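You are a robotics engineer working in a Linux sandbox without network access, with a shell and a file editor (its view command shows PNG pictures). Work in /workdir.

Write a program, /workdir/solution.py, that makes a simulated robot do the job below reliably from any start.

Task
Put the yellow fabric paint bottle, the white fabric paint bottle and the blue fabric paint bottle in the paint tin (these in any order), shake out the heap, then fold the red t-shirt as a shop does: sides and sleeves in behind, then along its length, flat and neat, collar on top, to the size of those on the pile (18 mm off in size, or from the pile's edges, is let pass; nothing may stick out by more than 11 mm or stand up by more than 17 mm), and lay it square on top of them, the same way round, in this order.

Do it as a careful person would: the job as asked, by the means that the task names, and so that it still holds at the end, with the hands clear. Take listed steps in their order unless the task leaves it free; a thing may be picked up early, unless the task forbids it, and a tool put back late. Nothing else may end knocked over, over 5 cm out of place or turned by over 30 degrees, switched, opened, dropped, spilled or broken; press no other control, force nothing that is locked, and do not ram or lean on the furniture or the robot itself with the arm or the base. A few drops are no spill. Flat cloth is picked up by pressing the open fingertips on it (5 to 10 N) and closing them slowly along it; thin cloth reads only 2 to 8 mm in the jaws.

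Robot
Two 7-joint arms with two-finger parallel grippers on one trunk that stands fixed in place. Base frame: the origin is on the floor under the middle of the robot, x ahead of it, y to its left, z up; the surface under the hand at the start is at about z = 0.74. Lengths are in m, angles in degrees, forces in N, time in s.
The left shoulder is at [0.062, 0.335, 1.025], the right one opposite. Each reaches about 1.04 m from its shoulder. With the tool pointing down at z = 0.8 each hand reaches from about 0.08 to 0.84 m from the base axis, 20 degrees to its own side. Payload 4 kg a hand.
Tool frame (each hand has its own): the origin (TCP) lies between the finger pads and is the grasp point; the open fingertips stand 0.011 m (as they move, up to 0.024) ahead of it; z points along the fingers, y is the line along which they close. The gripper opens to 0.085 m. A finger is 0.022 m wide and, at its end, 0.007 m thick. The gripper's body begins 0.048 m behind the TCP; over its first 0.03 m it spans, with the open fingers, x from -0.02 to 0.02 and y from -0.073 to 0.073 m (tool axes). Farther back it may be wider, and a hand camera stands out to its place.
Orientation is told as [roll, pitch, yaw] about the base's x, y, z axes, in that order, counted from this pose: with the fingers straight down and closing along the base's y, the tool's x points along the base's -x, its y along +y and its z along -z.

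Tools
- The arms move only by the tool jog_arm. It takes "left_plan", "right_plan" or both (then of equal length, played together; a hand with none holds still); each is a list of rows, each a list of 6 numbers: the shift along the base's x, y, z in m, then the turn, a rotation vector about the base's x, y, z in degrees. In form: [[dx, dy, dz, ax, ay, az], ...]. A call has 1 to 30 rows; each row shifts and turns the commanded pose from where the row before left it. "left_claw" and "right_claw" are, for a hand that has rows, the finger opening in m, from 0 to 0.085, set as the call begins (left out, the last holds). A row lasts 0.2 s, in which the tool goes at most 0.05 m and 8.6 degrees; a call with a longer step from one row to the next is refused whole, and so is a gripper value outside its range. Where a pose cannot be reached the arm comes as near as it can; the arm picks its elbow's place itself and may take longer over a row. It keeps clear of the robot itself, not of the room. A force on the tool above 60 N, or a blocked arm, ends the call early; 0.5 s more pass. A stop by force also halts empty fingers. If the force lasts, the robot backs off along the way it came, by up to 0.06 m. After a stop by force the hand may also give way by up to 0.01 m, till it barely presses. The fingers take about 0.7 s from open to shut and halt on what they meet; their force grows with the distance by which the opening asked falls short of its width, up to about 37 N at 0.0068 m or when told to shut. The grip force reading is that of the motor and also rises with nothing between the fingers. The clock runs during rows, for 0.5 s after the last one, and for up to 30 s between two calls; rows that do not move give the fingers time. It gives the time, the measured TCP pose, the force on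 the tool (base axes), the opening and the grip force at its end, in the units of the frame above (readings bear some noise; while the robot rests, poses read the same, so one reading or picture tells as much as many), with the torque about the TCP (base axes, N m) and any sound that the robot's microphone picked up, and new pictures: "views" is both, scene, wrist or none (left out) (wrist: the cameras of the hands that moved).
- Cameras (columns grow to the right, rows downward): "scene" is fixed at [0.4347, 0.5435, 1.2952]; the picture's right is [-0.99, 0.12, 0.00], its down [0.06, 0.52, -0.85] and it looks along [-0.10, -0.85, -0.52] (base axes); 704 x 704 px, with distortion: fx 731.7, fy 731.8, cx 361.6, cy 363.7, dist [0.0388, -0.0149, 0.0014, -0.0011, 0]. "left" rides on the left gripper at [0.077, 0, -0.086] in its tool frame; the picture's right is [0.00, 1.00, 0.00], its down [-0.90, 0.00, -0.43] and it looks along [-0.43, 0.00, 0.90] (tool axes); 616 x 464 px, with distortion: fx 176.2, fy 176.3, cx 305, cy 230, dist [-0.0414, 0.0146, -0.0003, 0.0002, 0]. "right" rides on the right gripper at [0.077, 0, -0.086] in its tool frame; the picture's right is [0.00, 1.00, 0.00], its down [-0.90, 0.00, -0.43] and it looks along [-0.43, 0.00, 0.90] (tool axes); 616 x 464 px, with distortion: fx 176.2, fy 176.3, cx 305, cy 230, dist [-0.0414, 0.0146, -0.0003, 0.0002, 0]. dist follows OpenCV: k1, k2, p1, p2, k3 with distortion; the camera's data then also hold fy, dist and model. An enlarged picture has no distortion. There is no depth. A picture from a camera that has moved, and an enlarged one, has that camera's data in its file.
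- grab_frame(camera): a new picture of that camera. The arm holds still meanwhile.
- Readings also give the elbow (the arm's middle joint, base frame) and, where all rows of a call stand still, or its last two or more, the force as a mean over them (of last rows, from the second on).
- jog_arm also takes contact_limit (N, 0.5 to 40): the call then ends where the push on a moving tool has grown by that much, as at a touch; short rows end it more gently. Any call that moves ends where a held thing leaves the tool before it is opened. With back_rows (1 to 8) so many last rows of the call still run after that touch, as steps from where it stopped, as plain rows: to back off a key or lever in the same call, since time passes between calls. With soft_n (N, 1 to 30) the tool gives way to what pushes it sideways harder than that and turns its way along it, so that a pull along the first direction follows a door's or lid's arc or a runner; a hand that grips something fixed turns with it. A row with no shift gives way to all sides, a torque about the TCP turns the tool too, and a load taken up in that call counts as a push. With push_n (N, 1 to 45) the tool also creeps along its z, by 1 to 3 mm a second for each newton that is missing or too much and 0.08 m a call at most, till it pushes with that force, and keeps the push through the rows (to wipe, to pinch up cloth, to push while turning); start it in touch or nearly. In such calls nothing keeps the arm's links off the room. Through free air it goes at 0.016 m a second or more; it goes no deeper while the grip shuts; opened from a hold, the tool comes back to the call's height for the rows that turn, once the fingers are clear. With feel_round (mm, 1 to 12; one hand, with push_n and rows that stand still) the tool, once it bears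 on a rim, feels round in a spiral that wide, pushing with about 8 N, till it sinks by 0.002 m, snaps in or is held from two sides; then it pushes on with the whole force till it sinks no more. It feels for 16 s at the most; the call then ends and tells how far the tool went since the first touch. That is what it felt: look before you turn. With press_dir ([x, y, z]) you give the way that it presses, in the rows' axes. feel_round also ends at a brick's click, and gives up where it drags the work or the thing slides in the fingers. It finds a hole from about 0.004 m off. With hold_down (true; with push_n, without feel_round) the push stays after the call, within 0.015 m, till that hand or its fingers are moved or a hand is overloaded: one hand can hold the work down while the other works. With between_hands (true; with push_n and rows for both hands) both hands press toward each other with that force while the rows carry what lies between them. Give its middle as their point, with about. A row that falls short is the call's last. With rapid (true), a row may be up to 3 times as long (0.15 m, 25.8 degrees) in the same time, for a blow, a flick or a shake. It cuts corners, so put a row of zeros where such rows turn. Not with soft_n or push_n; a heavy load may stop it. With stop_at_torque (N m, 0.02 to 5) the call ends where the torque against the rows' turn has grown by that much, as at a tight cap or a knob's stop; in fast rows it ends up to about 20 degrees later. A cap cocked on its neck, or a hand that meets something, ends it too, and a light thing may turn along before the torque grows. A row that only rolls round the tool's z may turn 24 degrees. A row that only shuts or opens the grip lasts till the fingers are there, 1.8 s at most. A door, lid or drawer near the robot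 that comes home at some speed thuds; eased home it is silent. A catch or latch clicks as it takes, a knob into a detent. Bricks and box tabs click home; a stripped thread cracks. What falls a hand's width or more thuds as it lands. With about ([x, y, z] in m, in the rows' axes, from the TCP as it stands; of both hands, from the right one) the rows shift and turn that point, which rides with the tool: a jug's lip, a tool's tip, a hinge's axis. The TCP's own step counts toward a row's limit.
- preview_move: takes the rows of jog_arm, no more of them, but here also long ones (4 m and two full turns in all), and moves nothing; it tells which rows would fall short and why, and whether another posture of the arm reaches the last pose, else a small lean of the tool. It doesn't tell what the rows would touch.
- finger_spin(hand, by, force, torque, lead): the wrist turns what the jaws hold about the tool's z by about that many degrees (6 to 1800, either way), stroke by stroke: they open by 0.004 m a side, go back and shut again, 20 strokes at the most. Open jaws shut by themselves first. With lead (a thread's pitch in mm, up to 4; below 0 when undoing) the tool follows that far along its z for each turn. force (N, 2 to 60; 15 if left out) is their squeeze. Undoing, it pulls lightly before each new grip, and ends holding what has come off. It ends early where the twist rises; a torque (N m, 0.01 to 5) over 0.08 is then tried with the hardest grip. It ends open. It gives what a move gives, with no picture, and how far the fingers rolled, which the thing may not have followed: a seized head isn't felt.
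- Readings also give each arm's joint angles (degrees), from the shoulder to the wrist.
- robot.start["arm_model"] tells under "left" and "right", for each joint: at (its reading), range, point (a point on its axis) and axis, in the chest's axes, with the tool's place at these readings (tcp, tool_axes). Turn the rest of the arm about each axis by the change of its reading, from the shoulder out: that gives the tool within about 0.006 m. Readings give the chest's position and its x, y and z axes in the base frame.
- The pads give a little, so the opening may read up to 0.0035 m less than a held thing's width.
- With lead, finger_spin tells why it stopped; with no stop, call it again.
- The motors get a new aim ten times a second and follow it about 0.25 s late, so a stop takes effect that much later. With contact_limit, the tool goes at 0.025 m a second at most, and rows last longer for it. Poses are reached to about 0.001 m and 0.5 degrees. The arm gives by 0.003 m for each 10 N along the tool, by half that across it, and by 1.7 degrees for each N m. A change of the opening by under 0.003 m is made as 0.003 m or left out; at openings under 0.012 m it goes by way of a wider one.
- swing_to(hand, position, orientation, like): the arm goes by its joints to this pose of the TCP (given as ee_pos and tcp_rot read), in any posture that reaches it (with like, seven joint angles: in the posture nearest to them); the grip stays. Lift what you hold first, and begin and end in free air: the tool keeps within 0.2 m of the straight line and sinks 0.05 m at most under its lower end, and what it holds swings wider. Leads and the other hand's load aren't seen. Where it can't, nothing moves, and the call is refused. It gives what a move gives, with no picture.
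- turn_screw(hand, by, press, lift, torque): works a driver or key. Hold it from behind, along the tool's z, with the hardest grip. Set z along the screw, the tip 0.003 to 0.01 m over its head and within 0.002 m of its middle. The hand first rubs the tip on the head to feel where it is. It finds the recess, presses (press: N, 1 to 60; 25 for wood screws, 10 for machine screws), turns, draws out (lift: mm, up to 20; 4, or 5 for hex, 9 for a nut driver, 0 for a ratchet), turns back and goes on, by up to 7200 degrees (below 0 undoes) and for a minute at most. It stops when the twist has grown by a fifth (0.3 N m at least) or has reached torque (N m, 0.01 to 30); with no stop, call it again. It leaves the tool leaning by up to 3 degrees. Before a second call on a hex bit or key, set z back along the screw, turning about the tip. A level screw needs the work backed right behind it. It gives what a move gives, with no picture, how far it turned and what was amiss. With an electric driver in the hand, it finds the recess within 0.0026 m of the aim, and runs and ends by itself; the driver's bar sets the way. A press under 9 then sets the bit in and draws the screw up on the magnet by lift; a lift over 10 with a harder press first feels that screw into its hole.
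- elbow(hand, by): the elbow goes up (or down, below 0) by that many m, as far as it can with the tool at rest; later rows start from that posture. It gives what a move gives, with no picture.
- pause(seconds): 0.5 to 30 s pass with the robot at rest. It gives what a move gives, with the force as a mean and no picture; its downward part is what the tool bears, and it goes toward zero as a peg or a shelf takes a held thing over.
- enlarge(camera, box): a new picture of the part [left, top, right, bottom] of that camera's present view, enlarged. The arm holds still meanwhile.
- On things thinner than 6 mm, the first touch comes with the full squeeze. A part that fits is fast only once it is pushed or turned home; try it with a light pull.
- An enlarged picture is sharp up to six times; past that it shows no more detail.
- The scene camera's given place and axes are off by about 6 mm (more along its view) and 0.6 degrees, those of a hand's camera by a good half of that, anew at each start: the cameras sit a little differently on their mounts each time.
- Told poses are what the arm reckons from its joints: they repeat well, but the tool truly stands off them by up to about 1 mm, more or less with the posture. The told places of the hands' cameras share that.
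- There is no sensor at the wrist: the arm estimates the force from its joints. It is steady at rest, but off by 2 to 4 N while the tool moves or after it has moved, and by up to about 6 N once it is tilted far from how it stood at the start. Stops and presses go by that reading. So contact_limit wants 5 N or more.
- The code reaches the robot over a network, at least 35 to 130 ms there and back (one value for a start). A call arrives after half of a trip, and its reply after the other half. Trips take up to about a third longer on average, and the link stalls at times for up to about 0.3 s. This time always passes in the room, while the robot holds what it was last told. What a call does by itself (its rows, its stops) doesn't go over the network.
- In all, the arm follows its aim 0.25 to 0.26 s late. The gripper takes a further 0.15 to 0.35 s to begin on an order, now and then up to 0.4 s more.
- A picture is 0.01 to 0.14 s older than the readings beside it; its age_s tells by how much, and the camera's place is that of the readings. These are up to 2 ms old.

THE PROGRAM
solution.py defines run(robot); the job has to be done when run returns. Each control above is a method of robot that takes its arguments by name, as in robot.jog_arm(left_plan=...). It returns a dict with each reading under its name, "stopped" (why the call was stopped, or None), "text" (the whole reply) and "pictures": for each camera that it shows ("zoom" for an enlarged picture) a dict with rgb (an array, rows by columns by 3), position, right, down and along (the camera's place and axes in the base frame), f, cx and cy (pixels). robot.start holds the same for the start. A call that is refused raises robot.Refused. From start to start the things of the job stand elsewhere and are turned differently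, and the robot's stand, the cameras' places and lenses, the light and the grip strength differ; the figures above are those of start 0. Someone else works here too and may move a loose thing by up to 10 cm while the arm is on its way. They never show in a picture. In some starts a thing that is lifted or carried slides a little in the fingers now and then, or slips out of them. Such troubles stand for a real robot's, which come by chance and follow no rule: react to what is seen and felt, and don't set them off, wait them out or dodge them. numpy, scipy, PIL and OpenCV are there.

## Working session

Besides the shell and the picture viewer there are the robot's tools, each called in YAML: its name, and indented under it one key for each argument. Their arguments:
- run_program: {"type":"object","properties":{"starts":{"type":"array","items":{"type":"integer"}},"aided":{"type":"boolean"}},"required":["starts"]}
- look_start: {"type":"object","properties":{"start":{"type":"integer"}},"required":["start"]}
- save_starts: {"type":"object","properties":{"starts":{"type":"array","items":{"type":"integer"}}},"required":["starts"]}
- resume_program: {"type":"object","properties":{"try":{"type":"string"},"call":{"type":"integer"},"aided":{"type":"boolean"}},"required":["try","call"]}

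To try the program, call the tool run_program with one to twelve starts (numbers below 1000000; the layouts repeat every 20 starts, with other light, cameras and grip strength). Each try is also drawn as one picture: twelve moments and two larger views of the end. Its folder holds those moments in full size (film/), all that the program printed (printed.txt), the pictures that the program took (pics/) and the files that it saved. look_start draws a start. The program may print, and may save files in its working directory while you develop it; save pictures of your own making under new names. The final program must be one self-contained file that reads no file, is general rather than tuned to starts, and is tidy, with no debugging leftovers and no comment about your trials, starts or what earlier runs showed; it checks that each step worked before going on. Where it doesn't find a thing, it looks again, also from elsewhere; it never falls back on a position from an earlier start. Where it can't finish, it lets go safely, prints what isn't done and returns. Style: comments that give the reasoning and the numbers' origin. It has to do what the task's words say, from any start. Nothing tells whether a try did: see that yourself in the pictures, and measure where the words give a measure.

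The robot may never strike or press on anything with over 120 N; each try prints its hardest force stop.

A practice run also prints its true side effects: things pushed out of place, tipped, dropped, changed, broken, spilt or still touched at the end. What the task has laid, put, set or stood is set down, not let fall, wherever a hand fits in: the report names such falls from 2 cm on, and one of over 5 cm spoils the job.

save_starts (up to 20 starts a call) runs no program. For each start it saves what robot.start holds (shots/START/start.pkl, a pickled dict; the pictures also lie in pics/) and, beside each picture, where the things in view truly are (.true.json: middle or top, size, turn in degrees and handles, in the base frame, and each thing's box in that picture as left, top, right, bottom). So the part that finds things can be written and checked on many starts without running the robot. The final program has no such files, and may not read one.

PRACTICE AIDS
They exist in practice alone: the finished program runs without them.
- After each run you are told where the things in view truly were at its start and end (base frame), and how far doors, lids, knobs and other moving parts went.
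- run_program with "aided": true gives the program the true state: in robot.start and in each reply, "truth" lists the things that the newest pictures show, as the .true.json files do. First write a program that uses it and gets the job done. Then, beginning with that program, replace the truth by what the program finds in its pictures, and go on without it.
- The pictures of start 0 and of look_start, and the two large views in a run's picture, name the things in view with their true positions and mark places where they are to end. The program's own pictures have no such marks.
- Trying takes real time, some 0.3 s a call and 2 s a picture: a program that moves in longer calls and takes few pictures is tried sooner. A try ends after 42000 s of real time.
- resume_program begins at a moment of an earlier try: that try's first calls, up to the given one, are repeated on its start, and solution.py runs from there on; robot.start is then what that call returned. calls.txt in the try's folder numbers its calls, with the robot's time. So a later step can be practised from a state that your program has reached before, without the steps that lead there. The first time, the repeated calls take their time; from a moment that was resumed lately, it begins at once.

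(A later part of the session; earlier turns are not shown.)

```bash
cd /workdir && cat dev/w4.py dev/dbg.py
```

```text
PARK={'left':stop((0.50,0.20),1.0,-15),'right':stop((0.52,-0.33),1.15,0,(5,0))}
POSTURE={'left':[20,22,0,84,0,75,0],'right':[0,17,0,63,0,95,0]}
SIDE={'left':1,'right':-1}
WORK=Lie((0.32,-0.365),2)
V={}
class Slipped(Exception): pass
def is_yellow(rgb):
    r,g,b=channels(rgb); return (g>1.7*b+5)&(g>0.62*r)
def is_print(rgb):
    r,g,b=channels(rgb); return (g>0.62*r)
def park(A,claw=0.085):
    l=A.here('left'); r=A.here('right'); r[2]=max(r[2],0.92)
    l[:2]+=min(0.1,max(0,-0.22-l[1]))*unit([-0.2,1]); l[2]=max(l[2],0.87)
    A.move({'left':[l,PARK['left']],'right':[r,PARK['right']]},step=0.09,claws={h:claw for h in BOTH},rest=1)
    for h in BOTH:
        q=A.state[h+'_joint angles']
        if abs(q[2])>35 or q[5]<10: A.swing(h,PARK[h],POSTURE[h]); A.robot.say('reset',q,A.state[h+'_joint angles'])
def survey(A,z=0.745): return Shirt(top_view(A.look('right',(0.25,-0.72),(0.86,0.0),z),z))
def closeup(A,low,high,z=0.75): A.look('right',low,high,z); A.robot.grab_frame(camera='scene')
def pinch(A,G,w,z=TABLE,lean={}):
    P={}
    for h,(c,y) in G.items():
        l=lean[h] if h in lean else A.level_lean(h,c,y)
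        z0=z+0.004+0.011*np.sin(np.radians(np.linalg.norm(l)))
        P[h]=[stop(c,z+0.12,y,l),stop(c,z0+0.05,y,l),stop(c,z0,y,l)]
    A.move(P,claws={h:w for h in G})
    A.jog({h:[STILL]*3 for h in G},push_n=7)
    A.grip({h:0 for h in G},push_n=7,views='wrist')
    if min(A.width(h) for h in G)<0.0008: raise Slipped()
def release(A,hands,w=0.04):
    A.grip({h:w for h in hands},views='wrist')
    P={}
    for h in hands:
        q=A.here(h); q[:3]-=0.03*A.measured(h)[1][:,2]; q[2]+=0.015; P[h]=[q]
    A.move(P)
def go(A,P,**kw):
    if not A.move(P,**kw): raise Slipped()
def shake(A,hands,a=0.06):
    if not A.jog({h:[[0,0,-a,0,0,0],STILL,[0,0,a,0,0,0],STILL,STILL] for h in hands},rapid=True): raise Slipped()
def rim(c,a): return stop(np.array(c)+0.133*way(a+90),0.747,a)
def take_rim(A,c,a):
    q=rim(c,a); A.move({'right':[q+[0,0,0.10,0,0,0],q+[0,0,0.015,0,0,0]]},claws={'right':0.022},step=0.049); A.move({'right':[q]},contact_limit=8); A.grip({'right':0})
def drop_rim(A):
    A.grip({'right':0.022}); A.move({'right':[A.here('right',0.11)]})
def arc(c,a0,a1): return [rim(c,a) for a in np.linspace(a0,a1,19)]
class Hold:
    def __init__(s,A,span=None):
        s.A=A; s.first={h:A.here(h) for h in BOTH}; d=s.first['left']-s.first['right']
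        s.middle,s.line=(s.first['left']+s.first['right'])[:2]/2,heading(d); s.span=span or np.linalg.norm(d[:3])
    def at(s,mid,z,line,lean={}):
        return {h:stop(mid+SIDE[h]*s.span/2*way(line),z,s.first[h][3]+wrapped(line-s.line),lean.get(h,(0,0))) for h in BOTH}
    def follow(s,*stops,**kw): go(s.A,{h:[q[h] for q in stops] for h in BOTH},**kw)
def lay(A,end,line,toward,length,span=None,drag=0.05,lean=30,shk=1):
    """toward: +1 the hands travel away from the robot"""
    H=Hold(A,span); d=toward*way(line-90); top=end-d*(length+drag); L={h:-d*lean for h in BOTH}
    H.follow(H.at(H.middle,0.88,H.line),H.at((H.middle+top)/2,TABLE+0.75*length+0.08,(H.line+line)/2),H.at(top,TABLE+length+0.08,line),step=0.07,rest=2,views='both')
    for _ in range(shk): shake(A,BOTH)
    A.robot.grab_frame(camera='scene')
    H.follow(H.at(top+d*0.01,TABLE+length,line),H.at(end-d*(length-0.05),TABLE+length-0.04,line),H.at(end-d*0.04,TABLE+0.05,line,L),H.at(end,TABLE+0.014,line,L),views='both')
    release(A,BOTH); park(A)
def tip(sh,near,direction,radius=0.1,depth=0.035):
    P=sh.points[np.linalg.norm(sh.points-near,axis=1)<radius]; P=P if len(P) else sh.points
    t=P[(P@direction).argmax()]; return sh.points[np.linalg.norm(sh.points-t,axis=1)<depth].mean(0)
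def trail(A,R):
    y=A.here('right')[3]
    go(A,{'right':[A.here('right',0.15),stop((0.68,-0.05),1.39,y)],'left':[A.here('left'),stop((0.5,0.3),1.05,-15)]},step=0.08,rest=2)
    shake(A,['right'],0.08)
    go(A,{'right':[stop((0.68,-0.05),1.30,y),stop((0.55,-0.62),0.84,y)],'left':[A.here('left'),stop((0.60,-0.05),0.98,-35,(12,-10))]})
    sh=Shirt(top_view(A.look('left',(0.45,-0.45),(0.85,0.1),0.745),0.745)); r=A.here('right')
    t=sh.outline[np.linalg.norm(sh.outline-r[:2],axis=1).argmax()]; c=tip(sh,t,unit(t-r[:2]),0.05,0.04)
    span=np.linalg.norm(np.r_[c,TABLE]-r[:3]); R.say('tail',t,c,span); return c,span
def diagonal(A,R,c,across,quick=False):
    for k in range(3):
        if c is not None: pinch(A,{'right':(c,A.jaws_across('right',c,across))},0.05)
        c,span=trail(A,R)
        if quick:
            sh=R.T['red t-shirt']; c=np.array(sh['own_corners'][3][:2]); c+=0.02*unit(np.array(sh['centre'][:2])-c)
            pinch(A,{'left':(c,A.bearing('left',c))},0.05); lay(A,np.array([0.68,-0.37]),90,1,0.34,0.48,0.06,0); return
        if span>0.43 or k==2: break
        A.move({'right':[A.here('right',-0.06)],'left':[PARK['left']]}); release(A,['right'],0.06); across=0
    pinch(A,{'left':(c,A.bearing('left',c))},0.05)
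    span=min(Hold(A).span,0.52); lay(A,np.array([0.37,-0.20])-span/2*way(108),108,-1,0.33,span,0.04,0)
def face_up(sh):
    q=sh.lie.spot(GRID); mid=(abs(q[...,1])<0.07)&(sh.field<-0.012)
    text=(is_print(sh.view)&~is_yellow(sh.view)&mid&(abs(q[...,0]-0.235)<0.03)).sum(); star=(is_yellow(sh.view)&mid&(abs(q[...,0]-0.33)<0.06)).sum()
    return text>60 or (star>8 and sh.shows(NECK)>0.7),text,star
def describe(sh): return 'area %.3f fit %.2f'%(sh.mask.sum()*CELL**2,sh.fits.mean()),sh.lie.hem.round(3),round(sh.lie.axis,1),*[n+' %.1f/%.1f'%(sh.shows(q),sh.shows(q*[1,-1])) for n,q in(('hem',HEM),('cuff',CUFF),('sh',SHOULDER),('neck',NECK))]
def unfold(A,R):
    hems=0
    for n in range(7):
        sh=survey(A).match(); L=sh.lie; up,*cnt=face_up(sh); R.say('STATE',*describe(sh),up,cnt)
        area=sh.mask.sum()*CELL**2; body=area>0.1 and min(sh.shows(HEM*[1,s],0.12) for s in(1,-1))>0.5; yoke=area>0.075 and sh.shows(NECK,0.09)>0.75
        sg=1 if up else -1
        if V.get('quick'): sg=-1
        good=sg*np.cos(np.radians(L.axis))<0
        if hems: closeup(A,(0.52,-0.66),(0.82,-0.07)); closeup(A,(0.28,-0.56),(0.5,-0.17))
        if hems and body and good and (sh.fits.mean()>0.8 or hems>=V.get('hems',1)): return sh
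        try:
            if body and good:
                R.say('OP hem'); ins=V.get('hin',0.012)
                P={}
                for h in BOTH:
                    s=-sg*SIDE[h]; t=tip(sh,L.place(HEM*[1,s]),turned([-1,s],L.axis),0.06,0.004); P[h]=t+turned([ins+0.002,-s*0.016],L.axis)
                pinch(A,{h:(P[h],A.jaws_across(h,P[h],L.axis)) for h in BOTH},V.get('hw',0.04))
                lay(A,WORK.place([0.02,0]),WORK.axis+90,-1,0.45,None,V.get('drag',0.05),V.get('hlean',12),V.get('shk',1)); hems+=1
            elif yoke and good:
                R.say('OP cuffs'); P={h:tip(sh,L.place(CUFF*[1,-sg*SIDE[h]]),turned([0.3,-sg*SIDE[h]],L.axis),0.15) for h in BOTH}
                pinch(A,{'left':(P['left'],A.bearing('left',P['left'])),'right':(P['right'],A.bearing('right',P['right']))},0.045)
                lay(A,np.array([0.68,-0.37]),90,1,0.34,None,0.06,0)
            elif yoke or body:
                R.say('OP right cuff'); c=tip(sh,L.place(CUFF*[1,sg]),turned([0.3,sg],L.axis),0.15); diagonal(A,R,c,L.axis)
            else:
                m=sh.points.mean(0); d=np.linalg.norm(sh.outline-m,axis=1); t=sh.outline[d.argmax()]; R.say('OP heap',m,t,d.max())
                if V.get('quick'):
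                    s=R.T['red t-shirt']; c=np.array(s['own_corners'][2][:2]); d=np.array(s['centre'][:2])-c; diagonal(A,R,c+0.02*unit(d),heading(d)+90,True)
                elif V.get('top') and n==0:
                    A.move({'right':[stop(m,0.95,0),stop(m,0.80,0)]},claws={'right':0.085}); A.grip({'right':0}); diagonal(A,R,None,0)
                else: diagonal(A,R,tip(sh,t,unit(t-m),0.05,0.04),heading(t-m)+90)
        except Slipped:
            R.say('SLIPPED'); release(A,BOTH,0.06); park(A)
def fold_over(A,T,z,lean,rise=0.42):
    P={}
    for h in T:
        a=A.here(h); d=T[h]-a[:2]; n=np.linalg.norm(d); l=lean.get(h,a[4:])
        P[h]=[stop(a[:2]+0.15*d,TABLE+0.012+0.2*n,a[3],a[4:]),stop(a[:2]+d/2,TABLE+0.012+rise*n,a[3],(l+a[4:])/2),stop(a[:2]+0.85*d,z+0.18*n,a[3],l),stop(T[h],z,a[3],l)]
    A.move(P,step=0.035,views='both'); release(A,list(T),0.03)
def refit(A,R,L,tag):
    sh=survey(A).match([L]); q=sh.lie.spot(sh.outline)
    R.say(tag,*describe(sh),'edges',[[round(float(f(q[abs(q[:,0]-v)<0.01,1],default=0)),3) for v in(0.03,0.12,0.22,0.32,0.40)] for f in(max,min)]); return sh
def side_fold(A,R,sh,sg):
    L=sh.lie; w=V.get('w',0.04); ins=V.get('ins',0.012); across=L.axis+90; c=0.105+w/4; back=V.get('lean',35)*sg*way(across)
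    t=L.spot(tip(sh,L.place(CUFF*[1,sg]),turned([0,sg],L.axis),0.08,0.004)); cuff=np.array([min(t[0],0.35)-0.012,t[1]-sg*(ins+0.006)])
    def hemspot(sh):
        t=L.spot(tip(sh,L.place(HEM*[1,sg]),turned([-1,sg],L.axis),0.12,0.004)); return t+[V.get('hv',0.02),-sg*ins]
    mirror=lambda q:L.place([q[0],2*sg*c-q[1]])
    G=lambda h,q:(L.place(q),A.jaws_across(h,L.place(q),across))
    hem=hemspot(sh); mode=V.get('fold','two')
    if mode=='two':
        if sg<0:
            hem=hem+[-0.002,0.006]; p=L.place(hem); y=A.bearing('left',p)
            pinch(A,{'left':(p,y),'right':G('right',cuff)},w,lean={'left':46*way(y)}); fold_over(A,{'left':mirror(hem),'right':mirror(cuff)},TABLE+0.016,{'right':back,'left':44*way(y)})
        else:
            pinch(A,{'left':G('left',cuff),'right':G('right',hem)},w); fold_over(A,{'right':mirror(hem),'left':mirror(cuff)},TABLE+0.016,{'right':back,'left':np.zeros(2)})
    elif mode=='cuff':
        pinch(A,{'right':G('right',cuff)},w); fold_over(A,{'right':mirror(cuff)},TABLE+0.016,{'right':back}); park(A)
        sh=refit(A,R,L,'HALF'); L=sh.lie; q=hemspot(sh)
        pinch(A,{'right':G('right',q)},w); fold_over(A,{'right':mirror(np.array([0.018,sg*(0.172-ins)]))},TABLE+0.016,{'right':back})
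    else:
        pinch(A,{'right':G('right',hem)},w); fold_over(A,{'right':mirror(hem)},TABLE+0.016,{'right':back}); park(A)
        sh=refit(A,R,L,'HALF'); t=tip(sh,L.place(CUFF*[1,sg]),turned([0,sg],L.axis),0.1,0.004); q=L.spot(t)+[-0.012,-sg*(ins+0.006)]
        pinch(A,{'right':G('right',q)},w); fold_over(A,{'right':mirror(cuff)},TABLE+0.016,{'right':back})
    park(A); return refit(A,R,L,'SIDE')
def box(ol,axis):
    (cx,cy),(a,b),t=cv2.minAreaRect(ol.astype(np.float32)); t2=axis+wrapped(t-axis,90); q=turned(ol,-t2); lo,hi=q.min(0),q.max(0)
    return turned((lo+hi)/2,t2),t2,hi-lo
def run(robot,S=None):
    S=int(os.getcwd().split('start')[-1]) if S is None else S
    R=Spy(robot); V.clear(); V.update(VARIANTS[S])
    try: job(R)
    except Exception: R.say(traceback.format_exc())
VARIANTS={0:dict(quick=1,fold='two'),1:dict(quick=1,fold='cuff',drag=0.02,hlean=0),5:dict(quick=1,fold='hem',shk=0,hin=0.006,hw=0.03,w=0.03,ins=0.007),
          6:dict(quick=1,fold='two',drag=0.08,shk=2,hlean=15,w=0.03,ins=0.01,hv=0.04),7:dict(top=1,only=1),2:dict(only=1)}
def job(R):
    A=Arms(R)
    A.swing('left',PARK['left'],POSTURE['left']); A.swing('right',stop((0.45,-0.68),1.05,0),[0,25,0,85,0,70,0]); R.grab_frame(camera='right')
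    t=R.T['shirt tray']; home=(np.array(t['centre'][:2]),t['yaw']+90); aside=np.array([0.39,-0.87])
    tin=R.T['paint tin']; ty=tin['yaw']; tc=np.array(tin['centre'][:2]); R.grab_frame(camera='left')
    for i,p in enumerate(sorted([t['centre'] for t in R.bottles])):
        q=tc+way(ty)*0.04*(i-1)
        A.move({'left':[stop(p,0.846,ty),stop(p,0.766,ty)]},claws={'left':0.06}); A.grip({'left':0.026})
        A.move({'left':[stop(p,0.816,ty),stop(q,0.816,ty),stop(q,0.766,ty)]}); A.grip({'left':0.046}); A.move({'left':[stop(q,0.846,ty)]})
    A.move({'left':[PARK['left']]})
    take_rim(A,*home); A.move({'right':[rim(aside,0)]},step=0.035); drop_rim(A); park(A)
    sh=unfold(A,R)
    if sh is None or V.get('only'): return
    sh=side_fold(A,R,sh,-1); sh=side_fold(A,R,sh,1); c,ax,size=box(sh.outline,sh.lie.axis); R.say('STRIP',c,ax,size); closeup(A,c-[0.26,0.15],c+[0.26,0.15])
    if abs(ax)>15 or size[1]>0.28: return
    w=V.get('w',0.04); ins=V.get('ins',0.012); F=lambda a,b:c+turned([a,b],ax); LE={'left':28*way(ax-90),'right':10*way(ax+90)}
    def edge(sh,u):
        q=turned(sh.outline-c,-ax); return q[abs(q[:,1]-u)<0.012,0].min()
    pinch(A,{h:(F(edge(sh,SIDE[h]*0.078)+ins+0.003,SIDE[h]*0.078),ax-90) for h in BOTH},w,lean=LE)
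    fold_over(A,{h:F(size[0]/2-0.025-ins-w/2,SIDE[h]*0.078) for h in BOTH},TABLE+0.025,{}); park(A)
    sh=survey(A,0.75); c,ax,size=box(sh.outline,ax); R.say('PACKET',c,ax,size); closeup(A,c-0.16,c+0.16)
    if abs(ax)>15 or c[0]-size[0]/2<0.51: return
    turnat=np.array([0.44,-0.79]); dock=np.array([0.36,-0.345])
    take_rim(A,aside,0); A.move({'right':arc(turnat,0,-180)+[rim((dock[0],-0.68),-180),rim(dock,-180)]},step=0.04); drop_rim(A); park(A)
    sh=survey(A,0.75); g=R.T['folded green t-shirt']; gc=np.array(g['centre'][:2]); ga=wrapped(g['yaw']-90,180); R.say('pile',gc,ga,g['yaw'])
    pinch(A,{h:(F(edge(sh,SIDE[h]*0.078)+ins+0.003,SIDE[h]*0.078),ax-90) for h in BOTH},w,z=TABLE+0.004,lean=LE)
    H=Hold(A); S_=lambda a,z:H.at(gc+a*way(ga),z,ga+90,LE)
    H.follow(H.at(H.middle+[0.03,0],0.86,H.line,LE),H.at(H.middle,1.04,H.line,LE),S_(-0.13,1.04),step=0.04,rest=4,views='both')
    H.follow(S_(-0.125,1.0),S_(0.07,0.83),S_(0.122-0.02,0.80),step=0.03,views='both'); release(A,BOTH,0.035); park(A)
    R.say('LAID',*box(survey(A,0.80).outline,ga)); closeup(A,gc-0.17,gc+0.17,0.8)
import os,time,traceback
class Spy:
    """Logs every call with the true shirt."""
    def __init__(s,robot):
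        s.r=robot; s.start=robot.start; s.Refused=robot.Refused; s.t0=time.time(); s.f=open('log.txt','a'); s.n=0; s.T={}; s.sh=None; s.bottles=[]; s.note(robot.start)
    def say(s,*a): print(*a,file=s.f,flush=True)
    def note(s,o):
        tr=o.get('truth') or []
        b=[t for t in tr if t['name']=='fabric paint bottle']
        if len(b)==3: s.bottles=b
        for t in tr:
            if 'centre' in t: s.T[t['name']]=t
            if t['name']=='red t-shirt':
                k=(t['own_corners'],t['neck'],t['lies_open'],t['top_z'])
                if k!=s.sh: s.sh=k; s.say('      shirt',*k,{a:b for a,b in t.items() if a not in('own_corners','neck','lies_open','top_z','name','box','corners','centre')} or '')
    def __getattr__(s,name):
        def call(**kw):
            o=getattr(s.r,name)(**kw); s.n+=1
            if name in('enlarge','grab_frame'): s.say('%d %s %s'%(s.n,name,kw['camera']))
            else:
                hs=[h for h in BOTH if h+'_plan' in kw or kw.get('hand')==h] or BOTH
                s.say('%d %s t=%.1f real=%.0f'%(s.n,name[:5],o['clock'],time.time()-s.t0),{k:v for k,v in kw.items() if k in('push_n','contact_limit','left_claw','right_claw')} or '',(o['stopped'] or '')[:110],
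                  *[f"| {h[0]} {np.round(o[h+'_ee_pos'],3).tolist()} F{o[h+'_force']} w{o[h+'_width']}" for h in hs],*[l for l in o['text'].split('\n') if (':' not in l and l) or 'reach' in l or 'sound' in l])
            s.note(o); return o
        return call
```

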